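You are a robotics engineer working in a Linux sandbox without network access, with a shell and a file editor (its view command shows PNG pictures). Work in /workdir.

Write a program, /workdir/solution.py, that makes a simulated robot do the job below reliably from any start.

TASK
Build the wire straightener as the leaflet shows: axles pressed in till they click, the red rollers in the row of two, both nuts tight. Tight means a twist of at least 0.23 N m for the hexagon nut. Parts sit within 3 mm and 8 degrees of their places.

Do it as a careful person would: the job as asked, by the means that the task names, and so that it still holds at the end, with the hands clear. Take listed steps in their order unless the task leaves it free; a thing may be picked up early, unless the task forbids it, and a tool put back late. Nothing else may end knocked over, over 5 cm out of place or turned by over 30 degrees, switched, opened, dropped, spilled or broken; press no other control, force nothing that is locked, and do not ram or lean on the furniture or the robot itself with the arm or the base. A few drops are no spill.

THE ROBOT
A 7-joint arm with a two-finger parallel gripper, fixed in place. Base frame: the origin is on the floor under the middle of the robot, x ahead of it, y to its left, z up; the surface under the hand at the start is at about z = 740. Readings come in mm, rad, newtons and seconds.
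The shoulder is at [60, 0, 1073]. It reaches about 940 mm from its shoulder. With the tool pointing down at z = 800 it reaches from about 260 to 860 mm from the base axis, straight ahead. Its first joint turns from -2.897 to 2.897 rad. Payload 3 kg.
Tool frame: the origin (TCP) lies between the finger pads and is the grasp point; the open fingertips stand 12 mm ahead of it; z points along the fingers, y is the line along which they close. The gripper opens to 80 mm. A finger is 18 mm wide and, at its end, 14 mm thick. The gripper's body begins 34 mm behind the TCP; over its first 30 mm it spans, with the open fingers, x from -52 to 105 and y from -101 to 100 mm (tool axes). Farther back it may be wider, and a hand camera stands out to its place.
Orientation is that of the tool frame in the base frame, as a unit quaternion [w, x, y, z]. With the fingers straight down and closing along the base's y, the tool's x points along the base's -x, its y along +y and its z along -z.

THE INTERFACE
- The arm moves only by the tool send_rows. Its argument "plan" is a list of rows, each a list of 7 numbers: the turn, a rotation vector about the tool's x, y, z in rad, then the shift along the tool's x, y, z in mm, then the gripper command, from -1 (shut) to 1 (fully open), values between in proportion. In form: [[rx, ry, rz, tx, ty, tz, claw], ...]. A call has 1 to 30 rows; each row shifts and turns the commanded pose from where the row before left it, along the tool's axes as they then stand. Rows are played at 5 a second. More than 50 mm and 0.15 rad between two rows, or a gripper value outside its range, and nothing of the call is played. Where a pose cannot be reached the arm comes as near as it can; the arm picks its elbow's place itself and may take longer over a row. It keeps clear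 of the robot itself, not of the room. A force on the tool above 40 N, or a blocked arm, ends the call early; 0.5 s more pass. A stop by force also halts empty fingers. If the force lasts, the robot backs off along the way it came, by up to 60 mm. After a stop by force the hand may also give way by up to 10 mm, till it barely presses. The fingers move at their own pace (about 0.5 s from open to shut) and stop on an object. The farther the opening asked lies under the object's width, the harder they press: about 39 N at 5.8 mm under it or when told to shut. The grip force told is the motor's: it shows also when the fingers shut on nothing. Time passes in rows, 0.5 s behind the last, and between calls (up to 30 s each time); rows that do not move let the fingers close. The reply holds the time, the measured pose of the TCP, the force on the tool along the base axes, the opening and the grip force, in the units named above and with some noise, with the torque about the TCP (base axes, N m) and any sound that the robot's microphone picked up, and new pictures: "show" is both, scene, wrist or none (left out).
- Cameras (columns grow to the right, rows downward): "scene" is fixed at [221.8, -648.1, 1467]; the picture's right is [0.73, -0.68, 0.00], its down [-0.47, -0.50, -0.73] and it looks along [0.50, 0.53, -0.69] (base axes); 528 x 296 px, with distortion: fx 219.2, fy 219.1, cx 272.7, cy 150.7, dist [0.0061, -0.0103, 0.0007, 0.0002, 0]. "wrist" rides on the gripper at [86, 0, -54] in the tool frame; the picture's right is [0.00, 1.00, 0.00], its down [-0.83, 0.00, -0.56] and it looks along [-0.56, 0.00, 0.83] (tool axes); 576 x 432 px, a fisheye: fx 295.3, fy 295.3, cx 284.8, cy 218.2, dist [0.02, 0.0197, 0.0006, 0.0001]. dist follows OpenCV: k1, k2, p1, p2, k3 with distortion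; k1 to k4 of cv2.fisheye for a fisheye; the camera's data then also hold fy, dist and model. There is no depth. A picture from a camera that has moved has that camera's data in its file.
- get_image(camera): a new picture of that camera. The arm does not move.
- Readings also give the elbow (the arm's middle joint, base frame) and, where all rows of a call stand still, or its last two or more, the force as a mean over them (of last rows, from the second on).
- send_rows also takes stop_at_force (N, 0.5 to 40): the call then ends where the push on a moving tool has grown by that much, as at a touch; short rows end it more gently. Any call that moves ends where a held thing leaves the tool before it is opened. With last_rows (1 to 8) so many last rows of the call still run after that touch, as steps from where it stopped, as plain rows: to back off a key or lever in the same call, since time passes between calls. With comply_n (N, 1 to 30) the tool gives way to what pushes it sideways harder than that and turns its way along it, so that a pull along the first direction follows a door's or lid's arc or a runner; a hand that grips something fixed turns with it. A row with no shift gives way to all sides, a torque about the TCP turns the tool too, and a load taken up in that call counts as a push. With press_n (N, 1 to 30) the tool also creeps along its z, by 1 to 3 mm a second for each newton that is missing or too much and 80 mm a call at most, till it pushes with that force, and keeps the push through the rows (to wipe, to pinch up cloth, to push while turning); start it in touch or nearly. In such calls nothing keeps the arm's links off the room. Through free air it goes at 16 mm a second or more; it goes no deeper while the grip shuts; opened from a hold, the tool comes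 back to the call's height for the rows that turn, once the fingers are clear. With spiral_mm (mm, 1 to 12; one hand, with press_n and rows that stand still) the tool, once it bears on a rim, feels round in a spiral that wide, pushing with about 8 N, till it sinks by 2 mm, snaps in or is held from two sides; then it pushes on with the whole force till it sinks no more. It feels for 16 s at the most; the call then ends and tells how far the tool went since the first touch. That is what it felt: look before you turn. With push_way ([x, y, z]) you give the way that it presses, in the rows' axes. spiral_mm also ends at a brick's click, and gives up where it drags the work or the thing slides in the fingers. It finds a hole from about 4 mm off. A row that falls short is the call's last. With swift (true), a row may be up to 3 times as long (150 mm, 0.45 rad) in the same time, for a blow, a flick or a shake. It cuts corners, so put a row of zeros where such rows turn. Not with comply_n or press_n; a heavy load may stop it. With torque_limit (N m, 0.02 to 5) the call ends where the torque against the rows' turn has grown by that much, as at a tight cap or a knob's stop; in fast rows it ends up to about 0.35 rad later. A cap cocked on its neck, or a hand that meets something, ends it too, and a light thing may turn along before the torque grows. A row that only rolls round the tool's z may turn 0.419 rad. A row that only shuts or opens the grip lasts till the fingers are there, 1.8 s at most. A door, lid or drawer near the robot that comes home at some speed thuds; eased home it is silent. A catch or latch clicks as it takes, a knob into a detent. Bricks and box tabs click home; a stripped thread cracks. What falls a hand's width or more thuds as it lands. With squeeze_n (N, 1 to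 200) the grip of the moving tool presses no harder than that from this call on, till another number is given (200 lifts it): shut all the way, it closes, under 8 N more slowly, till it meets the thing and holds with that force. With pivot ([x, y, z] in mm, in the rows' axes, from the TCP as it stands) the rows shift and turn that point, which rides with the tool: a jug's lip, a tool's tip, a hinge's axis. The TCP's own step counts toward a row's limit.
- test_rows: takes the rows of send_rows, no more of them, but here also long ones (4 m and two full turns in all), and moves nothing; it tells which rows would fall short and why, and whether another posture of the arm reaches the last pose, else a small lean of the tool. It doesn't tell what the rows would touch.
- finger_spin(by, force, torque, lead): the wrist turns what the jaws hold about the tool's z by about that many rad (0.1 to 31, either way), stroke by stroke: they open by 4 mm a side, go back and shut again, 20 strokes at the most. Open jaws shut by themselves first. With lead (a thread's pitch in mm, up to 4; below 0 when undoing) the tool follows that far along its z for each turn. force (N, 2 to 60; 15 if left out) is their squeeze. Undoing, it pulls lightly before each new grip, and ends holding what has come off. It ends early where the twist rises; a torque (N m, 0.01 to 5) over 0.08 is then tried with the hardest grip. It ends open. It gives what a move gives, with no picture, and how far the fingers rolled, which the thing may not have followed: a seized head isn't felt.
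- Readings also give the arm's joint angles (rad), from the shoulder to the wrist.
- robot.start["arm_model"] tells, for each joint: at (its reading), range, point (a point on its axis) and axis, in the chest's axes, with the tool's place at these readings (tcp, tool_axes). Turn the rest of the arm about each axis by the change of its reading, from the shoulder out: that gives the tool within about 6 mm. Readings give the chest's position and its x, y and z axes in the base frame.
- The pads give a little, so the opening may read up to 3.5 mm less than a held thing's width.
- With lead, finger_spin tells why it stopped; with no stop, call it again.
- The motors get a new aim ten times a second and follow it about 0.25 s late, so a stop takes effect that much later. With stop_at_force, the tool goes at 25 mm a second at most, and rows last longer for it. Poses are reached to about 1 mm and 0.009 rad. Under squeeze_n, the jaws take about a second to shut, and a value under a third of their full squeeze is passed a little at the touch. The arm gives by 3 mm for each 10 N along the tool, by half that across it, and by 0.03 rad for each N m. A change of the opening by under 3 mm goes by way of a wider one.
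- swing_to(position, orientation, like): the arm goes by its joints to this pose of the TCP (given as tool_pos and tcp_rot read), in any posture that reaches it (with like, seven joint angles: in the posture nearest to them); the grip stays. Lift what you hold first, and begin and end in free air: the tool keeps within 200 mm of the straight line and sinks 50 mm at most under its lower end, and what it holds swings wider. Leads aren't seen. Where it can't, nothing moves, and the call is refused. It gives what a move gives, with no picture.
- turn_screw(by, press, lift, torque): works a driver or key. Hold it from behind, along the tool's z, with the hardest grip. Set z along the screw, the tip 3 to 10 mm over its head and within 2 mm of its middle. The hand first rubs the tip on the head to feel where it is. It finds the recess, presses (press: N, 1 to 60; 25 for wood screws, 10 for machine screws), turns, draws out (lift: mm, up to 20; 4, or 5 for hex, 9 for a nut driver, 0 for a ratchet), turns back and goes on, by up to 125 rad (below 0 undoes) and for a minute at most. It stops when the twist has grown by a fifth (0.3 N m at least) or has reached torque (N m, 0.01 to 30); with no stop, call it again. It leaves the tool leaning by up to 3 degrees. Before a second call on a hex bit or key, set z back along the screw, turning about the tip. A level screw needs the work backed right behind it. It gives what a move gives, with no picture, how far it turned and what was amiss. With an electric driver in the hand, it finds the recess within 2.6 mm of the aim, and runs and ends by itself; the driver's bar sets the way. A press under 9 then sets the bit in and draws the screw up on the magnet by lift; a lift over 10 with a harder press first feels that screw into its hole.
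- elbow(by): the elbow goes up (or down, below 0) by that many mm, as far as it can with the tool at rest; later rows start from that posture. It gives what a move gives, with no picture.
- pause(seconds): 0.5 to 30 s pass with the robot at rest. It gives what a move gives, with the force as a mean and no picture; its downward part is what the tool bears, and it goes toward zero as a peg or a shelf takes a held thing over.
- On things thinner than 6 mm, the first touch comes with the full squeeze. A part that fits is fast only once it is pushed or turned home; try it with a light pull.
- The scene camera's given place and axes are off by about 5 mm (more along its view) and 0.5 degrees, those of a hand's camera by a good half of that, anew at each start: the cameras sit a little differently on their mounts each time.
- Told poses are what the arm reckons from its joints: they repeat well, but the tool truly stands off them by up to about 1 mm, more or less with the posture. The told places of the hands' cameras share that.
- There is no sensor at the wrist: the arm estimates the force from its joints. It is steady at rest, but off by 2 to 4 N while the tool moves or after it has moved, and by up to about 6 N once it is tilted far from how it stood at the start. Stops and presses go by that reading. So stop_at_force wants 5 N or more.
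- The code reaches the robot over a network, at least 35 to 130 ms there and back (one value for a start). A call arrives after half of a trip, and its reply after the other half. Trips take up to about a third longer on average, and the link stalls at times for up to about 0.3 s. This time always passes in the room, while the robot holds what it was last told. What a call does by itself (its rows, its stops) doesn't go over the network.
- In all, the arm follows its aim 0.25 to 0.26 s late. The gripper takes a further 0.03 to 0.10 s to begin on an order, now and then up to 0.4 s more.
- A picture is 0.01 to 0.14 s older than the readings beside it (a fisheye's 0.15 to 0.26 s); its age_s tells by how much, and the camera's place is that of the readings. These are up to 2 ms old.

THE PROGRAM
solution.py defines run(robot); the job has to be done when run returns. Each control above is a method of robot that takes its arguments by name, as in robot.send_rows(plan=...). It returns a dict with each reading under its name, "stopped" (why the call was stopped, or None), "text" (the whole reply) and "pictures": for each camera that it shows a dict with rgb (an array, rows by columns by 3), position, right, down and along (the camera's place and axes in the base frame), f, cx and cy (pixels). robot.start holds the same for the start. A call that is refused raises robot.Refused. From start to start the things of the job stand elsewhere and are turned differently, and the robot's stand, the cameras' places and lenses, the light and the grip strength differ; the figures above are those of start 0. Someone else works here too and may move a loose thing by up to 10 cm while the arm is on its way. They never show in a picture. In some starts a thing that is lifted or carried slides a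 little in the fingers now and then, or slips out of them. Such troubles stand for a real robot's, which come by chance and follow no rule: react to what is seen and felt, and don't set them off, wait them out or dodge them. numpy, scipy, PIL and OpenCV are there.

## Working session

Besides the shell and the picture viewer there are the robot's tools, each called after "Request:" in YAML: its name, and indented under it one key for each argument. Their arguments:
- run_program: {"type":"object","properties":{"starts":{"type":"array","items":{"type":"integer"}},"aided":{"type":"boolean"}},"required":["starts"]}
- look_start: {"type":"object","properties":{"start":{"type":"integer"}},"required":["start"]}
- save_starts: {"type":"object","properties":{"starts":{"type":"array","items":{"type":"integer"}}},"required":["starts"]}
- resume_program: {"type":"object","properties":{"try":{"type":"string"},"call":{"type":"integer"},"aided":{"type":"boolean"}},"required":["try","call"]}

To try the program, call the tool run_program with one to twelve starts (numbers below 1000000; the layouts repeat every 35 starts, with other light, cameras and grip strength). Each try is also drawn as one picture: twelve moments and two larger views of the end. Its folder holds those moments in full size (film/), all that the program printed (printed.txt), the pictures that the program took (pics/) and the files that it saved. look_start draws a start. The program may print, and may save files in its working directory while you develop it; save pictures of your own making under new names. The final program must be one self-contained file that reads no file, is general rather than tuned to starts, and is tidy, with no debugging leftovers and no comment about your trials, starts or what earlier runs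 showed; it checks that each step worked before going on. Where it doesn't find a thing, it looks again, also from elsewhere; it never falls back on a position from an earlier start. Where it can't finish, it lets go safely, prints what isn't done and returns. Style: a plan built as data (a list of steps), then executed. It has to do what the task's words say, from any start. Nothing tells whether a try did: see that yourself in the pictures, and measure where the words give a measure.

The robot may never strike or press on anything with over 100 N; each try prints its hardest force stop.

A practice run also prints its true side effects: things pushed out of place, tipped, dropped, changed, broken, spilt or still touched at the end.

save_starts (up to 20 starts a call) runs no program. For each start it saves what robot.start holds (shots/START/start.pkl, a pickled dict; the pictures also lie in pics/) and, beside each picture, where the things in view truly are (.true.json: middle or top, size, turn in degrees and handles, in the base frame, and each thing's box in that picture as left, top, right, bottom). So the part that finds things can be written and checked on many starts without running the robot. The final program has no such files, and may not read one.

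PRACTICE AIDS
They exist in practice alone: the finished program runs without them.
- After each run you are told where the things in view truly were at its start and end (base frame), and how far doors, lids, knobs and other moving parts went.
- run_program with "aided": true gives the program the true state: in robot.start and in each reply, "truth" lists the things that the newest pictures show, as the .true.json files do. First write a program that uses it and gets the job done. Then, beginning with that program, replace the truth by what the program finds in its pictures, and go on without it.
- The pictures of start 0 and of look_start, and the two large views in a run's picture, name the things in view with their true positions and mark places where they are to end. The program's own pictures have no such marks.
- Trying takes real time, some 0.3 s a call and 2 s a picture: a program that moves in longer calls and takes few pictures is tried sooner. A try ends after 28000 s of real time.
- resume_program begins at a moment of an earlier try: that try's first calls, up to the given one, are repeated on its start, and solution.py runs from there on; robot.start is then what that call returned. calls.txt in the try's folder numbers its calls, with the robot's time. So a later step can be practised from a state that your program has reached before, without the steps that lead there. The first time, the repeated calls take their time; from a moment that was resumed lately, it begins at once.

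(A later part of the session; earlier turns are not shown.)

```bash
            p, R = pose.p, pose.R
        return rows

    def reaches(self, *poses):
        try:
            reply = self.robot.test_rows(plan=self._rows(self.path(poses, 150, 0.45)))
        except self.robot.Refused:
            return False
        return "would fall short" not in reply

    def move(self, *poses, step=45.0, turn=0.13, **options):
        """Goes through the poses; True if no stop came in between."""
        way = self.path(poses, step, turn)
        return all(self._send(self._rows(way[k:k + 30]), way[k:k + 30], **options) for k in range(0, len(way), 30))

    def go(self, *poses, **options):
        if not self.move(*poses, **options):
            raise Setback(self.reply["stopped"])

    def roll(self, angle):
        """Turns the upright tool about its own axis, anticlockwise as seen from above."""
        count = int(abs(angle) / 0.4) + 1
        way = [self.aim._replace(yaw=self.aim.yaw + angle * (k + 1) / count) for k in range(count)]
        if not self._send([[0.0, 0.0, -angle / count, 0.0, 0.0, 0.0, self.claw]] * count, way):
            raise Setback(self.reply["stopped"])

    def _rest(self, rows=1, **options):
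        self._send([[0.0] * 6 + [self.claw]] * rows, **options)

    def grip(self, opening):
        self.claw = float(np.clip(opening / 40 - 1, -1, 1))
        self._rest()

    def release(self, opening):
        self.hold = None
        self.grip(opening)

    def press(self, force, **options):
        """Pushes straight down with that force."""
        self._rest(6, press_n=force, push_way=(-UP @ self.R).tolist(), **options)

    def look(self):
        self._rest(show="wrist")
        return View(self.reply["pictures"]["wrist"], self.p, self.R, self.opening, self.mount)

    @property
    def held(self):
        return self.hold.at(self.p, self.R)
P
cat > src/60_build.py <<'P'
# Building

HOVER, HIGH = 900.0, 1045.0
CALM = 22.0


def eye(az, radius, lean):
    """The pose that puts the camera high over the bench at that bearing and distance."""
    pose = Pose(heading(az) * radius + 1130 * UP, az, lean)
    pose = pose.shifted(-pose.R @ [86, 0, -54])
    return pose.shifted(-heading(az) * max(apart(pose.p - 210 * pose.R[:, 2], SHOULDER) - 715, 0))


class Builder:
    def __init__(self, robot):
        self.arm = Arm(robot)
        self.scene = Scene()
        self.surveys = 0

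    @property
    def cruise(self):
        """The height at which the hand, and what it holds, pass over the parts and the studs."""
        hold = self.arm.hold
        if not hold:
            return 920.0
        return STUD_TOP + 22 + (hold.part.foot[2] if hold.straight else 85)

    @property
    def pace(self):
        return CALM if self.arm.hold else 45.0

    def rise(self, z):
        if self.arm.p[2] < z - 2:
            self.arm.go(self.arm.aim.at(z), step=min(self.pace, 30))

    def travel(self, pose):
        """Over the parts to the pose, drawing the hand in where something tall is in the way."""
        arm = self.arm
        self.rise(self.cruise)
        way = [pose.at(max(self.cruise, pose.p[2]))]
        tall = self.scene.fixtures[self.scene.fixtures[:, 2] > STUD_TOP]
        gaps = [clearance(on, 80, tall) for on in [arm.aim, *arm.path(way)]]
        if min(gaps) < min(30, gaps[0] - 3, gaps[-1] - 3):
            radius = min(np.hypot(*arm.p[:2]), np.hypot(*pose.p[:2]), 520)
            way[:0] = [end._replace(p=heading(azimuth(end.p)) * radius + end.p[2] * UP) for end in (arm.aim, way[0])]
        arm.go(*way, pose, step=self.pace)

    def look(self, pose):
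        self.travel(pose)
        return self.arm.look()

    def choose(self, options):
        """The first of the options whose pose the arm can reach from above."""
        for option in options[:24]:
            if self.arm.reaches(option.pose.at(max(self.cruise, option.pose.p[2])), option.pose):
                return option
        return None

    def spot_bed(self):
        """The bed's rough place, seen from the nearest bearing or else from others."""
        self.rise(HIGH)
        for az in sorted(np.arange(-1.5, 1.6, 0.75), key=lambda az: abs(az - azimuth(self.arm.p))):
            ground = Map([self.look(eye(az, 540, 0.45))], heading(az) * 540, 330, 4.0)
            bed, score = ground.slab(ground.share("blue", BED_TOP), BED_SIZE)
            if score > 0.7:
                return bed
        raise Setback("the bed is not to be seen")

    def prepare(self):
        """Finds the bed, corrects the camera's mount on it, and surveys the bench."""
        bed = self.spot_bed()
        az, over = azimuth(bed), at_height(bed, 950)
        self.travel(Pose(at_height(bed, HIGH), az))
        poses = [Pose(over, az), Pose(over, az + 1.5), Pose(over + heading(az) * 50, az, 0.5),
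                 Pose(over - heading(az) * 90 - 20 * UP, az, -0.2), Pose(over, az - 1.5)]
        values, support = calibrate([self.look(pose) for pose in poses], bed)
        if support < 0.65:
            raise Setback("the views of the bed disagree")
        self.scene.bed, self.arm.mount = Frame(*values[:3]), values[3:]
        self.survey()

    def survey(self):
        """Looks over the whole bench, each time from somewhat different places."""
        shift = (0, 1, -1)[self.surveys % 3]
        self.surveys += 1
        az = azimuth(self.scene.bed) + 0.12 * shift
        self.rise(self.cruise)
        self.arm.grip(80)
        inner = 440 + 40 * shift
        poses = [eye(az + by, inner, 0.5) for by in (0, -0.4, -0.8)]
        poses += [eye(az + by, 660, 0.3) for by in (-0.7, -0.35, 0, 0.35, 0.7)]
        poses += [eye(az + by, inner, 0.5) for by in (0.8, 0.4)]
        self.scene.read([self.look(pose) for pose in poses])

    def ways_to_take(self, part, others):
        cloud = near(self.scene.cloud([other for other in others if other is not part]), part.middle)
        return ranked(grasps(part), cloud[cloud[:, 2] > part.floor + 1])

    def plan_grasp(self, parts):
        """A part and the way to take it: fallen parts come first, then those that are easiest."""
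        scene = self.scene
        plans = [(part, options) for part in parts for options in [self.ways_to_take(part, scene.loose)] if options]
        for part, options in sorted(plans, key=lambda plan: (scene.in_doubt(plan[0]), plan[0].upright, plan[1][0].cost)):
            option = self.choose(options)
            if option:
                return part, option
        return None

    def plan_clearing(self, parts):
        """A standing part that keeps the hand from one of these, and the way to take it."""
        movable = [part for part in self.scene.loose if part.upright and part.kind in ROUND]
        for part in parts:
            def blockers(option):
                return [other for other in movable
                        if other is not part and clearance(option.pose, option.opening, other.points) < 5]

            options = self.ways_to_take(part, [other for other in self.scene.loose if other not in movable])
            option = self.choose(sorted(options, key=lambda option: option.cost + 60 * len(blockers(option))))
            plan = option and self.plan_grasp(blockers(option))
            if plan:
                return plan
        return None

    def inspect(self, part, grasp):
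        """Looks at the part from two sides, and notes exactly where it is."""
        above = grasp._replace(lean=float(np.clip(grasp.lean, -0.5, 0.3)))
        distance = (max(HOVER, grasp.p[2] + 90) - grasp.p[2]) / np.cos(above.lean)
        above = above.shifted(-distance * above.R[:, 2])
        asides = [above.shifted(30 * UP + side * above.R[:, 1]) for side in (50, -50)]
        aside = max(asides, key=lambda pose: min(clearance(pose, 80, self.scene.fixtures), 30)
                    - 0.01 * apart(pose.p, self.arm.p))
        views = [self.look(aside)]
        self.arm.go(above)
        views.append(self.arm.look())
        found, support = (fit_standing if part.upright else fit_lying)(views, part)
        if support < 0.45:
            self.scene.doubted.append(part)
            self.scene.loose.remove(part)
            raise Setback(f"the {part.kind.name} is not where it seemed to be")
        part.foot, part.R = found.foot, found.R

    def pick(self, kind):
        """Closes the fingers on a part of the kind, or on one that is in its way."""
        arm = self.arm
        parts = [part for part in self.scene.loose if part.kind is kind]
        if not parts:
            raise Setback(f"no {kind.name} is to be seen")
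        plan = self.plan_grasp(parts) or self.plan_clearing(parts)
        if plan:
            self.inspect(plan[0], plan[1].pose)
            plan = self.plan_grasp([plan[0]])
        if not plan:
            raise Setback(f"no {kind.name} is within reach")
        part, (_, grasp, opening, hold) = plan
        arm.grip(opening)
        above = grasp.shifted((max(part.points[:, 2].max() + 14 - lowest(grasp), 0)) * UP)
        if abs(grasp.yaw - arm.yaw) + abs(grasp.lean - arm.aim.lean) > 0.3 or apart(grasp.p, arm.p) > 15:
            self.travel(grasp.at(self.cruise))
        arm.go(grasp.at(max(arm.p[2], above.p[2])), above, step=CALM)
        arm.move(grasp, step=10, stop_at_force=9)
        if arm.p[2] > grasp.p[2] + 2.5:
            raise Setback(f"the hand met something on its way to the {part.kind.name}")
        arm.grip(0)
        if abs(arm.opening - hold.width + 0.3) > 2.2:
            arm.grip(opening)
            raise Setback(f"the fingers did not close on the {part.kind.name}")
        hold.part.foot += (grasp.p - arm.p) @ grasp.R * [1, 0, 1]
        arm.hold = hold
        self.scene.loose.remove(part)

    def follow_hold(self, view):
        """Corrects how the part sits in the fingers."""
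        arm = self.arm
        if arm.hold.kind is not NUT:
            found, support = fit_held(view, arm.held)
            if support > 0.4:
                arm.hold = Hold(found, arm.p, arm.R)

    def plan_parking(self):
        """A free spot for the held part, from which it is easy to take again, and the pose for it."""
        hold, scene = self.arm.hold, self.scene
        cloud = scene.cloud(scene.loose, PLAN)
        things = cKDTree(cloud[:, :2])
        reach = np.linalg.norm(scene.room - SHOULDER[:2], axis=1)
        worth = np.minimum(things.query(scene.room)[0], 125) - 0.04 * np.linalg.norm(scene.room - self.arm.p[:2], axis=1)
        worth -= np.maximum(np.abs(reach - 550) - 150, 0)
        for spot in scene.room[np.argsort(-worth)[:900:30]]:
            around, options = near(cloud, spot), []
            for yaw in yaws_round(spot, 0, np.pi / 6):
                pose = hold.resting(spot, yaw)
                part = hold.at(pose.p, pose.R)
                if things.query(part.points[:, :2])[0].min() > 15:
                    again = [Option(0, pose, 0)] if part.upright else ranked(grasps(part), around)
                    options += [Option(option.cost, pose, hold.width + 14) for option in again[:1]]
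            option = self.choose(ranked(options, around)[:4])
            if option:
                return spot, option.pose
        raise Setback(f"there is no room to put the {hold.kind.name} down")

    def park(self):
        """Puts the held part down on the bench."""
        arm = self.arm
        self.rise(self.cruise)
        spot, pose = self.plan_parking()
        self.follow_hold(self.look(pose.at(self.cruise)))
        pose = arm.hold.resting(spot, pose.yaw)
        arm.go(pose.at(self.cruise), pose.shifted(15 * UP), step=CALM)
        arm.move(pose.shifted(-5 * UP), step=3, stop_at_force=6)
        part = arm.held
        arm.release(arm.hold.width + 16)
        self.scene.loose.append((Part.standing if part.upright else Part.lying)(part.kind, part.place, TABLE))
        self.rise(self.cruise)

    def seat_options(self, step, period=np.pi / 12):
        """The poses in which the hand can hold the part on its seat."""
        hold, target = self.arm.hold, self.scene.seated(step)
        offset = 0.0
        if hold.kind is PLATE:
            pose = hold.pose(target.foot, 0.0)
            offset, period = target.place.yaw - hold.at(pose.p, pose.R).place.yaw, 2 * np.pi
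        options = [Option(0, hold.pose(target.foot, yaw), hold.width + 12) for yaw in yaws_round(target.foot, offset, period)]
        cloud = near(self.scene.cloud(self.scene.loose), target.foot)
        beside = np.linalg.norm(cloud[:, :2] - target.foot[:2], axis=1) > 13
        return ranked(options, cloud[beside & (cloud[:, 2] > target.floor + 1)], least=0.5)

    def line_up(self, step):
        """Brings the part over its seat and looks at both; returns the tool's pose on the seat."""
        arm, kind = self.arm, step.kind
        option = self.choose(self.seat_options(step))
        if not option:
            raise Setback(f"the hand cannot bring the {kind.name} to its seat")
        view = self.look(option.pose.at(self.cruise))
        self.follow_hold(view)
        if not self.scene.follow_bed([view.without([arm.held])]):
            raise Setback("the bed is no longer where it was")
        if not arm.hold.straight:
            raise Setback(f"the {kind.name} has turned in the fingers")
        seat = min((option.pose for option in self.seat_options(step)),
                   key=lambda pose: abs(pose.yaw - option.pose.yaw), default=option.pose)
        arm.go(seat.at(self.cruise), step=CALM)
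        arm.go(seat.shifted((kind.mouth + 5 - kind.seat) * UP), step=CALM)
        return seat

    def lower(self, end):
        """Lowers the part to the pose by feel, seeking the way in if it stops short; True if it got there."""
        arm = self.arm
        for _ in range(3):
            arm.move(end._replace(p=at_height(arm.aim.p, end.p[2] - 2.5)), step=5, stop_at_force=8)
            if arm.p[2] < end.p[2] + 3:
                return True
            before = arm.p[2]
            arm.press(8, spiral_mm=5)
            if arm.p[2] > before - 2:
                break
        return arm.p[2] < end.p[2] + 3

    def press_home(self):
        """Presses an axle in till it clicks; without a click, a light pull has to show that it is fast."""
        arm = self.arm
        for force in (22, 30):
            arm.press(force)
            if arm.clicked:
                return True
        arm.press(2)
        return not arm.move(arm.aim.shifted(6 * UP), step=1, stop_at_force=6)

    def mount(self, step):
        arm, kind = self.arm, step.kind
        for _ in range(3):
            seat = self.line_up(step)
            arm.clicked = False
            if not self.lower(seat.shifted(12.5 * (kind is NUT) * UP)):
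                continue
            if kind is NUT:
                self.screw_down(step, seat)
                return
            if kind is not AXLE:
                arm.press(10)
            if self.press_home() if kind is AXLE else abs(arm.p[2] - seat.p[2]) < 3:
                arm.release(arm.hold.width + 12)
                return
        raise Setback(f"the {kind.name} did not go home")

    def screw_down(self, step, seat):
        """Turns the nut on, stroke by stroke, till its corners force the hardest grip open."""
        arm = self.arm
        sixth, flats = np.pi / 3, arm.opening
        clear = [option.pose.yaw for option in self.seat_options(step)]
        first = last = arm.aim.yaw
        for way in (1, -1) * 5:
            yaw = (first if way > 0 else last) + way * sixth
            if (first - last < 4.5 * sixth and min(abs(yaw - other) for other in clear) < 0.1
                    and arm.reaches(arm.aim._replace(yaw=yaw))):
                first, last = max(first, yaw), min(last, yaw)
        stroke, turned, forced = max(first - last, sixth), 0.0, 0
        while forced < 2:
            if turned > 80:
                raise Setback("the nut does not get tight")
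            arm.release(28)
            arm.roll(first - arm.aim.yaw)
            arm.grip(0)
            arm.go(arm.aim.at(max(seat.p[2], seat.p[2] + 11.5 - (turned + stroke) * PITCH / (2 * np.pi))))
            openings = []
            for angle in (stroke - sixth / 2, sixth / 2):
                arm.roll(-angle)
                openings.append(arm.opening)
            turned += stroke
            forced = forced + 1 if max(openings) > flats + 0.8 else 0
        arm.release(28)

    def carry_out(self, step):
        """Takes a part, if need be setting it or others down on the way, and fits it."""
        for _ in range(8):
            self.pick(step.kind)
            if self.arm.hold.kind is step.kind and self.arm.hold.straight:
                self.mount(step)
                self.scene.done.append(step)
                return
            self.park()
        raise Setback(f"no good hold was found on the {step.kind.name}")

    def recover(self):
        if self.arm.hold:
            self.park()
        if self.scene.bed:
            self.survey()

    def attempt(self, action, tries=8):
        """Does the action, taking stock anew after each setback."""
        for count in range(tries):
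            try:
                if count:
                    self.recover()
                return action()
            except Setback as setback:
                print(f"Setback: {setback}")
        raise Setback("too many setbacks")

    def withdraw(self):
        """Puts down what the hand still holds, and takes the hand clear."""
        try:
            if self.arm.hold:
                self.park()
            self.rise(self.cruise)
            self.travel(eye(azimuth(self.arm.p), 440, 0.5))
        except Setback as setback:
            print(f"The hand could not withdraw: {setback}")


def run(robot):
    builder = Builder(robot)
    try:
        builder.attempt(builder.prepare, tries=3)
        for step in PLAN:
            builder.attempt(partial(builder.carry_out, step))
    except Setback:
        print("Not done:", ", ".join(step.kind.name for step in PLAN[len(builder.scene.done):]))
    builder.withdraw()
P
./mk.sh
```

```text
1393 lines
```

```bash
cd /workdir; ls; ls src dev tmp runs 2>/dev/null | head -120; cat mk.sh; wc -l src/*; cat src/10_core.py src/12_kinds.py src/15_geometry.py
```

```text
dev
mk.sh
old
pics
runs
shots
solution.py
src
start0
tmp
dev:
base.py
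cam.py
e1.py
e2.py
e3.py
e4.py
e5.py
e6.py
e7.py
e8.py
e9.py
hook.py
n1.py
off.py

runs:
002_start1
004_start0
005_start0
006_start0
007_start0
008_start0
009_start3
010_start0
011_start0
012_start1
012_start2
012_start3
012_start4
012_start5
012_start6
013_start0
014_start0
015_start1
015_start2
016_start1
016_start3
016_start4
016_start5
016_start6
016_start7
017_start0

src:
10_core.py
12_kinds.py
15_geometry.py
20_view.py
30_fit.py
35_find.py
40_scene.py
45_hand.py
50_arm.py
60_build.py

tmp:
_all.py
a.png
b.png
fix0.npy
lg.py
m.py
m1.png
m2.png
map.py
mont.py
mounts.pkl
seats.py
t.py
t1.py
t10.py
t11.py
t12.py
t13.py
t14.py
t15.py
t16.py
t2.py
t3.py
t4.py
t5.py
t6.py
t7.py
t8.py
t9.py
tab.py
v.py
w0.png
#!/bin/bash
cd /workdir; python3 - "$@" <<'P'
import glob,sys
s='\n\n'.join(open(f).read() for f in sorted(glob.glob('src/*.py')))
for f in sys.argv[1:]: s+=open(f'dev/{f}.py').read()
open('solution.py','w').write(s); compile(s,'solution.py','exec'); print(len(s.splitlines()),'lines')
P
   30 src/10_core.py
   47 src/12_kinds.py
  150 src/15_geometry.py
  108 src/20_view.py
  165 src/30_fit.py
  115 src/35_find.py
  133 src/40_scene.py
  143 src/45_hand.py
  126 src/50_arm.py
  358 src/60_build.py
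 1375 total
"""Builds the wire straightener in the leaflet's order. Lengths are in mm, angles in rad."""
from collections import namedtuple
from copy import copy
from dataclasses import dataclass
from functools import lru_cache, partial
from itertools import islice, product

import cv2
import numpy as np
from scipy import ndimage
from scipy.optimize import least_squares
from scipy.spatial import cKDTree
from scipy.spatial.transform import Rotation

UP = np.array([0.0, 0.0, 1.0])
SHOULDER = np.array([60.0, 0.0, 1073.0])
TABLE = 740.0
BED_TOP = TABLE + 18
RACK_TOP = TABLE + 30
AXLE_TOP = TABLE + 106
STUD_TOP = TABLE + 120
BED_SIZE = np.array([296.0, 120.0])
PLATE_SIZE = np.array([288.0, 86.0])
HANDLE_SIZE = np.array([60.0, 16.0])
RACK_SIZE = np.array([210.0, 42.0])
ROW_OF_THREE = np.array([[-80.0, 29.0], [0.0, 29.0], [80.0, 29.0]])
ROW_OF_TWO = np.array([[-40.0, -29.0], [40.0, -29.0]])
HOLES = np.vstack([ROW_OF_THREE, ROW_OF_TWO])
STUDS = np.array([[-128.0, 0.0], [128.0, 0.0]])
PITCH = 1.5
@dataclass(frozen=True)
class Kind:
    """A sort of part. Its foot passes the height mouth on the way down to the height seat.

    The fingers take it grip mm under its top. Each mark is a ring by which it is known from
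    above: height over the foot, inner and outer radius, material, the share of that material
    which rules the part out and the share which confirms it.
    """
    name: str
    colour: str
    radius: float
    bore: float
    height: float
    seat: float
    mouth: float = STUD_TOP
    grip: float = 16.0
    flange: float = 0.0
    marks: tuple = ()


STUD = Kind("stud", "steel", 5, 0, 102, BED_TOP)
AXLE = Kind("axle", "steel", 6, 0, 100, BED_TOP - 12, BED_TOP, grip=18, marks=(
    (100, 0, 4, "steel", 0.15, 0.8), (100, 9, 14, "steel", 1.0, 0.3), (26, 10, 18, "rack", 0.15, 0.7)))
LINER = Kind("bronze liner", "bronze", 10, 6.3, 76, BED_TOP, AXLE_TOP, flange=6, marks=(
    (3, 6, 13, "bronze", 0.15, 0.9), (3, 21, 27, "bronze", 0.9, 0.3), (40, 0, 8, "bronze", 0.15, 0.9),
    (70, 0, 8, "bronze", 0.15, 0.7), (76, 15, 20, "bronze", 1.0, 0.4)))
SPACER = Kind("spacer tube", "black", 12, 5.5, 77, BED_TOP, grip=7, marks=(
    (5, 0, 9, "black", 0.15, 0.8), (5, 17, 22, "black", 0.9, 0.3), (40, 0, 9, "black", 0.15, 0.8),
    (77, 0, 4, "black", 0.15, 0.9), (77, 17, 22, "black", 0.9, 0.3)))
RED = Kind("red roller", "red", 26, 10.75, 72, BED_TOP + 3, AXLE_TOP, marks=(
    (72, 14, 24, "red", 0.15, 0.9), (72, 0, 8, "red", 1.0, 0.3), (72, 30, 36, "red", 1.0, 0.4),
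    (30, 10, 22, "red", 0.15, 0.8)))
SILVER = Kind("silver roller", "steel", 26, 10.75, 72, BED_TOP + 3, AXLE_TOP, marks=(
    (72, 14, 24, "steel", 0.15, 0.9), (72, 0, 8, "black", 0.1, 0.7), (72, 30, 36, "steel", 1.0, 0.4)))
PLATE = Kind("top plate", "steel", 8, 0, 28, BED_TOP + 77, grip=8)
NUT = Kind("nut", "steel", 8.5, 5.1, 8, BED_TOP + 83, grip=0, marks=(
    (8, 6, 8.5, "steel", 0.3, 0.8), (8, 15, 21, "steel", 0.5, 0.15), (0, 15, 24, "bench", 0.3, 0.7)))
ROUND = (RED, SILVER, LINER, SPACER, AXLE)

Step = namedtuple("Step", "kind seat")
PLAN = [*(Step(AXLE, hole) for hole in HOLES),
        *(Step(LINER, hole) for hole in HOLES),
        *(Step(SPACER, stud) for stud in STUDS),
        *(Step(RED, hole) for hole in ROW_OF_TWO),
        *(Step(SILVER, hole) for hole in ROW_OF_THREE),
        Step(PLATE, np.zeros(2)),
        *(Step(NUT, stud) for stud in STUDS)]
# Geometry

def wrap(angle, period=2 * np.pi):
    return (angle + period / 2) % period - period / 2


def heading(angle):
    return np.array([np.cos(angle), np.sin(angle), 0.0])


def azimuth(p):
    return float(np.arctan2(p[1], p[0]))


def apart(a, b):
    return float(np.hypot(a[0] - b[0], a[1] - b[1]))


def at_height(p, z):
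    return np.array([p[0], p[1], z], float)


def tilted(yaw, tilt=0.0):
    """Axes turned by yaw, with the upright one tilted towards that heading."""
    c, s, ct, st = np.cos(yaw), np.sin(yaw), np.cos(tilt), np.sin(tilt)
    return np.array([[c * ct, -s, c * st], [s * ct, c, s * st], [-st, 0, ct]])


def arc(radius, z, angles):
    return np.column_stack([radius * np.cos(angles), radius * np.sin(angles), np.full(len(angles), z)])


def circle(radius, z, count=36):
    return arc(radius, z, np.arange(count) * 2 * np.pi / count)


def grid(size):
    u, v = (np.linspace(-side / 2, side / 2, int(side / 8) + 2) for side in size)
    return np.dstack(np.meshgrid(u, v)).reshape(-1, 2)


def pillars(places, tops):
    """Points from the tops down to the bench."""
    tops = np.column_stack([places[:, :2], np.broadcast_to(tops, len(places))])
    points = (tops - np.arange(0, 280, 14)[:, None, None] * UP).reshape(-1, 3)
    return points[points[:, 2] > TABLE]


class Frame(namedtuple("Frame", "x y yaw", defaults=[0.0] * 3)):
    """A place and a turn on the bench."""

    def world(self, local, z):
        local = np.asarray(local, float)
        c, s = np.cos(self.yaw), np.sin(self.yaw)
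        u, v = local[..., 0], local[..., 1]
        return np.stack([self.x + c * u - s * v, self.y + s * u + c * v, z + 0 * u], -1)

    def local(self, points):
        return (np.asarray(points, float)[..., :2] - self[:2]) @ tilted(self.yaw)[:2, :2]

    def shifted(self, local):
        return Frame(*self.world(local, 0)[:2], self.yaw)

    def turned(self, angle):
        return self._replace(yaw=self.yaw + angle)

    def covers(self, size, points):
        return (np.abs(self.local(points)) < np.array(size) / 2).all(-1)

    def sides(self, size, z):
        corners = np.array([[1, 1], [-1, 1], [-1, -1], [1, -1], [1, 1]]) * size / 2
        return [self.world(np.linspace(a, b, int(np.linalg.norm(b - a) / 6))[1:-1], z)
                for a, b in zip(corners, corners[1:])]


class Pose(namedtuple("Pose", "p yaw lean", defaults=[0.0])):
    """The tool, fingers down, camera behind the heading yaw; a lean above 0 raises the camera."""

    @property
    def R(self):
        return tilted(self.yaw, self.lean + np.pi)

    def shifted(self, by):
        return self._replace(p=self.p + by)

    def at(self, z):
        return self._replace(p=at_height(self.p, z))


@lru_cache(None)
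def shape(kind):
    """Points on a part's surface, in its own frame."""
    if kind is PLATE:
        layers = [(PLATE_SIZE, 0), (PLATE_SIZE, 6), (HANDLE_SIZE, 17), (HANDLE_SIZE, kind.height)]
        return np.vstack([Frame().world(grid(size), z) for size, z in layers])
    rings = [(kind.radius, z) for z in np.linspace(0, kind.height, int(kind.height / 10) + 2)]
    rings += [(kind.radius + kind.flange, 0), (kind.radius / 2, kind.height)]
    return np.vstack([circle(radius, z, 4 * int(2 + kind.radius / 8)) for radius, z in rings])


@dataclass(eq=False)
class Part:
    """A part, with the middle of its foot and its axes; the last one runs from foot to top."""
    kind: Kind
    foot: np.ndarray
    R: np.ndarray

    @classmethod
    def standing(cls, kind, place, floor):
        return cls(kind, at_height(place, floor), tilted(place.yaw))

    @classmethod
    def lying(cls, kind, place, floor):
        R = tilted(place.yaw, np.pi / 2 + kind.flange / kind.height)
        middle = at_height(place, floor + kind.radius + kind.flange / 2)
        return cls(kind, middle - R[:, 2] * kind.height / 2, R)

    @property
    def axis(self):
        return self.R[:, 2]

    @property
    def upright(self):
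        return self.axis[2] > 0.9

    @property
    def middle(self):
        return self.foot + self.axis * self.kind.height / 2

    @property
    def place(self):
        return Frame(*self.middle[:2], azimuth(self.R[:, 0] if self.upright else self.axis))

    @property
    def points(self):
        return self.world(shape(self.kind))

    @property
    def floor(self):
        return self.points[:, 2].min()

    def world(self, local):
        return self.foot + local @ self.R.T

    def moved(self, shift, turn, pivot):
        R = Rotation.from_rotvec(turn).as_matrix()
        return Part(self.kind, pivot + shift + R @ (self.foot - pivot), R @ self.R)

    def reversed(self):
        return Part(self.kind, self.foot + self.axis * self.kind.height, self.R * [-1, 1, -1])
```

```bash
cd /workdir; cat src/20_view.py src/30_fit.py
```

```text
# Pictures

def ramp(x, zero, one):
    return np.clip((x - zero) / (one - zero), 0, 1)


def material(tones, name):
    """How much each pixel looks like the material, from 0 to 1."""
    red, yellow, light = tones[..., 0], tones[..., 1], tones[..., 2]
    warm = red + yellow
    if name == "bench":
        return ramp(np.maximum(np.abs(red), np.abs(yellow) * 0.8), 0.1, 0.06) * ramp(light, -0.9, -0.6)
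    if name == "foreign":
        return 1 - np.maximum(material(tones, "bench"), material(tones, "blue"))
    if name == "steel":
        return ramp(warm, -0.12, -0.24) * ramp(warm, -0.65, -0.5) * ramp(light, -0.7, -0.45)
    if name == "rack":
        return ramp(warm, -0.12, -0.24) * ramp(warm, -0.7, -0.55) * ramp(light, 0.0, -0.25)
    if name == "black":
        return ramp(light, -0.55, -0.85) * ramp(warm, 0.5, 0.3)
    if name == "blue":
        return ramp(warm, -0.5, -0.7)
    if name == "bronze":
        return ramp(yellow, 0.15, 0.35) * ramp(red, 0.75, 0.6)
    if name == "carton":
        return ramp(warm, 0.1, 0.18) * ramp(red, 0.5, 0.4)
    return ramp(red, 0.4, 0.6)


class View:
    """One picture of the hand camera; its tones are logarithms relative to the bench's top."""

    def __init__(self, picture, tool_p, tool_R, opening, mount):
        self.rgb = np.asarray(picture["rgb"])[..., :3].astype(np.float32)
        self.focal = np.array([picture["f"], picture["fy"]], float)
        self.centre = np.array([picture["cx"], picture["cy"]], float)
        self.dist = np.array(picture["dist"], float)
        self.told_p = np.array(picture["position"], float)
        axes = np.array([picture["right"], picture["down"], picture["along"]], float).T
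        self.told_R = Rotation.from_matrix(axes).as_matrix()
        self.tool_p, self.tool_R, self.opening = tool_p, tool_R, opening
        self.remount(mount)
        self.tones = self._tones()
        self.open = self._past_the_hand()
        self.material = lru_cache(None)(partial(material, self.tones))

    def remount(self, mount):
        self.p = self.told_p + self.told_R @ mount[:3]
        self.R = self.told_R @ Rotation.from_rotvec(mount[3:]).as_matrix()

    def _tones(self):
        r, g, b = np.log(cv2.GaussianBlur(self.rgb, (0, 0), 0.7) + 4).transpose(2, 0, 1)
        tones = np.dstack([r - g, g - b, (r + g + b) / 3])
        smooth = cv2.blur(tones, (5, 5))[::3, ::3]
        grey_body = np.median(smooth[-3:, 20:45].reshape(-1, 3), 0)
        bench = grey_body + [0.12, 0.18, 0.0]
        for _ in range(4):
            alike = np.abs(smooth[..., :2] - bench[:2]).max(-1) < 0.06
            if alike.mean() > 0.02:
                bench = np.median(smooth[alike], 0)
        return tones - bench.astype(np.float32)

    def _past_the_hand(self):
        """1 where the camera sees past the gripper's body and fingers."""
        height, width = self.rgb.shape[:2]
        pixels = np.stack(np.meshgrid(np.arange(0, width, 2) + 0.5, np.arange(0, height, 2) + 0.5), -1)
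        rays = self.rays(pixels) @ self.tool_R
        eye = (self.p - self.tool_p) @ self.tool_R
        free = np.linalg.norm(pixels - self.centre, axis=-1) < 1.1 * self.focal[0]
        for x in (22, 10, 0, -10):
            _, y, z = (eye + rays * ((x - eye[0]) / np.minimum(rays[..., :1], -1e-3))).transpose(2, 0, 1)
            out = np.abs(y) - self.opening / 2
            free &= z > -33 if x > 10 else (z > 15) | (out < -3) | (out > 22 - 0.4 * z)
        free[[0, -1]] = free[:, [0, -1]] = False
        return cv2.resize(free.astype(np.float32), (width, height))

    def _stretch(self, theta):
        return np.polyval([*self.dist[::-1], 1.0], theta * theta)

    def project(self, points):
        c = (np.asarray(points, float) - self.p) @ self.R
        r = np.hypot(c[..., 0], c[..., 1]) + 1e-9
        theta = np.arctan2(r, c[..., 2])
        return c[..., :2] * (theta * self._stretch(theta) / r)[..., None] * self.focal + self.centre

    def rays(self, pixels):
        xy = (np.asarray(pixels, float) - self.centre) / self.focal
        r = np.hypot(xy[..., 0], xy[..., 1]) + 1e-9
        theta = r
        for _ in range(6):
            theta = r / self._stretch(theta)
        side = xy * (np.sin(theta) / r)[..., None]
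        return np.concatenate([side, np.cos(theta)[..., None]], -1) @ self.R.T

    def without(self, parts):
        """This view, blind where the parts are in the way."""
        view = copy(self)
        view.open = self.open.copy()
        for part in parts:
            hull = cv2.convexHull(np.clip(self.project(part.points), -2000, 2000).round().astype(np.int32))
            cv2.fillConvexPoly(view.open, hull, 0)
            cv2.polylines(view.open, [hull], True, 0, 5)
        return view


def read(image, pixels):
    """The image at pixels of shape (rows, columns, 2); 0 outside it."""
    return cv2.remap(image, pixels.astype(np.float32), None, cv2.INTER_LINEAR)
# Fitting outlines to edges

BLUER, DARKER, ANY = (-0.7, 0.0, 0.7), (-0.58, -0.58, -0.58), (0.0, 0.0, 0.0)
Fit = namedtuple("Fit", "found support")


def trace(view, outline, span):
    """The strongest edge within span pixels across each point of an outline.

    An outline lists lines that run anticlockwise round a thing, each with the colour by which
    the inside stands out. Returns edge pixels, normals, and which points are in sight and clear.
    """
    lines = [view.project(points) for points, _ in outline]
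    at = np.vstack(lines)
    along = np.vstack([np.gradient(line, axis=0) for line in lines])
    out = along[:, ::-1] * [-1, 1] / (np.linalg.norm(along, axis=1, keepdims=True) + 1e-9)
    contrast = np.vstack([np.tile(colour, (len(points), 1)) for points, colour in outline])
    offsets = np.arange(-span - 2, span + 2.01, 0.25)
    probes = at[:, None] + out[:, None] * offsets[:, None]
    fall = -4 * ndimage.gaussian_filter1d(read(view.rgb, probes), 3, axis=1, order=1, mode="nearest")
    strength = np.where(contrast.any(1)[:, None], np.einsum("nkc,nc->nk", fall, contrast),
                        np.linalg.norm(fall, axis=2))
    peak = (strength >= np.roll(strength, 1, 1)) & (strength >= np.roll(strength, -1, 1))
    strength = strength * peak * (np.abs(offsets) <= span)
    best = (strength * (1 - 0.5 * (offsets / span) ** 2)).argmax(1)
    each = np.arange(len(at))
    in_sight = read(view.open, at[None])[0] > 0.9
    return probes[each, best], out, in_sight, in_sight & (strength[each, best] > 3.5)


def fit(views, outline, guess, spread, spans):
    """Shifts the values, each by about its spread at most, till outline(values, view) lies on edges.

    The support is the share of the outline in sight that the views bear out.
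    """
    guess, spread = np.array(guess, float), np.array(spread, float)
    scale = np.diag(spread)[:, spread > 0]
    shifts = np.zeros(scale.shape[1])
    for span in spans:
        traces = [trace(view, outline(guess + scale @ shifts, view), span) for view in views]

        def misses(trial):
            parts = []
            for view, (edge, out, _, clear) in zip(views, traces):
                points = np.vstack([line for line, _ in outline(guess + scale @ trial, view)])
                parts.append(((view.project(points) - edge) * out).sum(1)[clear])
            return np.concatenate(parts + [0.5 * trial])

        shifts = least_squares(misses, shifts, loss="cauchy", f_scale=span / 4, max_nfev=12).x
    hits = np.abs(misses(shifts)[:-len(shifts)]) < 0.8
    return Fit(guess + scale @ shifts, hits.sum() / max(sum(t[2].sum() for t in traces), 20))


def best_of(fits):
    return max(fits, key=lambda result: result.support)


def bed_outline(bed, holes):
    rims = [(circle(6.2, BED_TOP, 24) + bed.world(hole, 0), DARKER) for hole in holes]
    return rims + [(side, BLUER) for side in bed.sides(BED_SIZE, BED_TOP)]


def top_outline(kind, slack):
    """The edges on top of a part, in its own frame; slack widens its outer and its inner rim."""
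    if kind is PLATE:
        holes = [(hole, 7.2) for hole in HOLES] + [(stud, 6.2) for stud in STUDS]
        rims = [circle(radius + slack[1], 6, 24) + at_height(at, 0) for at, radius in holes]
        return [(line, ANY) for line in rims + Frame().sides(PLATE_SIZE, 6)]
    if kind is NUT:
        flat = [[kind.radius + slack[0], along] for along in np.linspace(-3.5, 3.5, 6)]
        flats = [Frame(0, 0, (k + 0.5) * np.pi / 3).world(flat, kind.height) for k in range(6)]
        return [(line, ANY) for line in flats + [circle(kind.bore + slack[1], kind.height, 18)]]
    if kind is AXLE:
        return [(circle(kind.radius - 0.6 + slack[0], kind.height - 1), ANY)]
    return [(circle(kind.radius - 0.4 + slack[0], kind.height - 0.5), ANY),
            (circle(kind.bore + slack[1], kind.height - 1.5 * (kind.radius > 20), 54), DARKER)]


def side_outline(kind, eye):
    """The flanks and the chamfered ends of a round part as seen from the eye, in its own frame."""
    edge = np.arccos(min(kind.radius / np.hypot(*eye[:2]), 0.9))
    near_side = azimuth(eye) + np.linspace(-edge, edge, 16)
    heights = np.linspace(6, kind.height - 4, 14)[:, None]
    lines = [arc(kind.radius, 0, near_side[[end]]) + heights * UP for end in (0, -1)]
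    ends = [(0, -1, kind.radius + kind.flange, 0 if kind.flange else 1.5), (kind.height, 1, kind.radius, 1.5)]
    for z, way, radius, chamfer in ends:
        if way * (eye[2] - z) > 0:
            lines.append(arc(radius - chamfer, z, near_side + np.pi))
            lines.append(circle(kind.bore, z, 16) if kind.bore else lines[-1])
        else:
            lines += [arc(radius, z - way * chamfer, near_side)] * 2
    return [(line, ANY) for line in lines]


def fit_bed(views, bed, holes, spans):
    values, support = fit(views, lambda values, _: bed_outline(Frame(*values), holes), bed, [2, 2, 0.02], spans)
    return Fit(Frame(*values), support)


def fit_part(views, part, spread, axes=np.eye(3), pivot=None):
    """Shifts the part along the axes and turns it about them, by about the six spreads at most."""
    from_above = part.kind not in ROUND or (part.upright and pivot is None)
    pivot = part.middle if pivot is None else pivot

    def moved(values):
        return part.moved(axes @ values[:3], axes @ values[3:6], pivot)

    def outline(values, view):
        trial = moved(values)
        eye = (view.p - trial.foot) @ trial.R
        lines = top_outline(part.kind, values[6:]) if from_above else side_outline(part.kind, eye)
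        return [(trial.world(line), colour) for line, colour in lines]

    spans = (5, 3, 2) if part.kind in (NUT, AXLE) and from_above else (10, 5, 3, 2)
    values, support = fit(views, outline, np.zeros(8), [*spread, *[0.3 * from_above] * 2], spans)
    return Fit(moved(values), support)


def fit_standing(views, part):
    kind, place = part.kind, part.place
    turns = {PLATE: (0, np.pi), NUT: np.arange(4) * np.pi / 12}.get(kind, [0])
    spread = [4, 4, 0, 0, 0, 0.15 * (kind not in ROUND)]
    fits = []
    for shift in ([0, 0], [3, 0], [-3, 0], [0, 3], [0, -3]):
        fits += [fit_part(views, Part.standing(kind, place.shifted(shift).turned(turn), part.floor), spread)
                 for turn in turns]
        if best_of(fits).support > 0.7:
            break
    return best_of(fits)


def fit_lying(views, part):
    """A part on its side; where it lies nearly level on a known floor, it is taken to do so exactly."""
    kind = part.kind
    guesses = [Part.lying(kind, part.place.shifted([along, 0]).turned(turn), part.floor)
               for turn in ((0, np.pi) if kind.flange else [0]) for along in (0, -6, 6)]
    found, support = best_of(fit_part(views, guess, [5, 4, 3, 0, 0.06, 0.1], tilted(guess.place.yaw))
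                             for guess in guesses)
    for floor in (TABLE, TABLE + 6, BED_TOP, RACK_TOP):
        level = Part.lying(kind, found.place, floor)
        if abs(level.middle[2] - found.middle[2]) < 3.5 and abs(level.axis[2] - found.axis[2]) < 0.09:
            return Fit(level, support)
    return Fit(found, support)


def fit_held(view, part):
    """A part in the fingers, which may have slid along them or swivelled between them."""
    axes, pivot = view.tool_R, view.tool_p
    spread = [1.0 if part.kind is PLATE else 0.3, 1, 3, 0, 0.02, 0]
    fits = [fit_part([view], part, spread, axes, pivot)]
    if fits[0].support < 0.45:
        fits += [fit_part([view], part.moved(-slide * part.axis, axes[:, 1] * swivel, pivot), spread, axes, pivot)
                 for slide, swivel in product((0, 5, 10), (0, 0.12, -0.12, 0.25, -0.25, 0.4, -0.4))]
    return best_of(fits)


def calibrate(views, bed):
    """Fits the bed's place and the camera's mount to several views of the bare bed."""
    def outline(values, view):
        view.remount(values[3:])
        return bed_outline(Frame(*values[:3]), HOLES)

    spread = [10, 10, 0.1, 3, 3, 4, 0.006, 0.006, 0.006]
    return best_of(fit(views, outline, [*bed.turned(turn), *np.zeros(6)], spread, (12, 8, 4, 2, 2))
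                   for turn in (0, np.pi))
```

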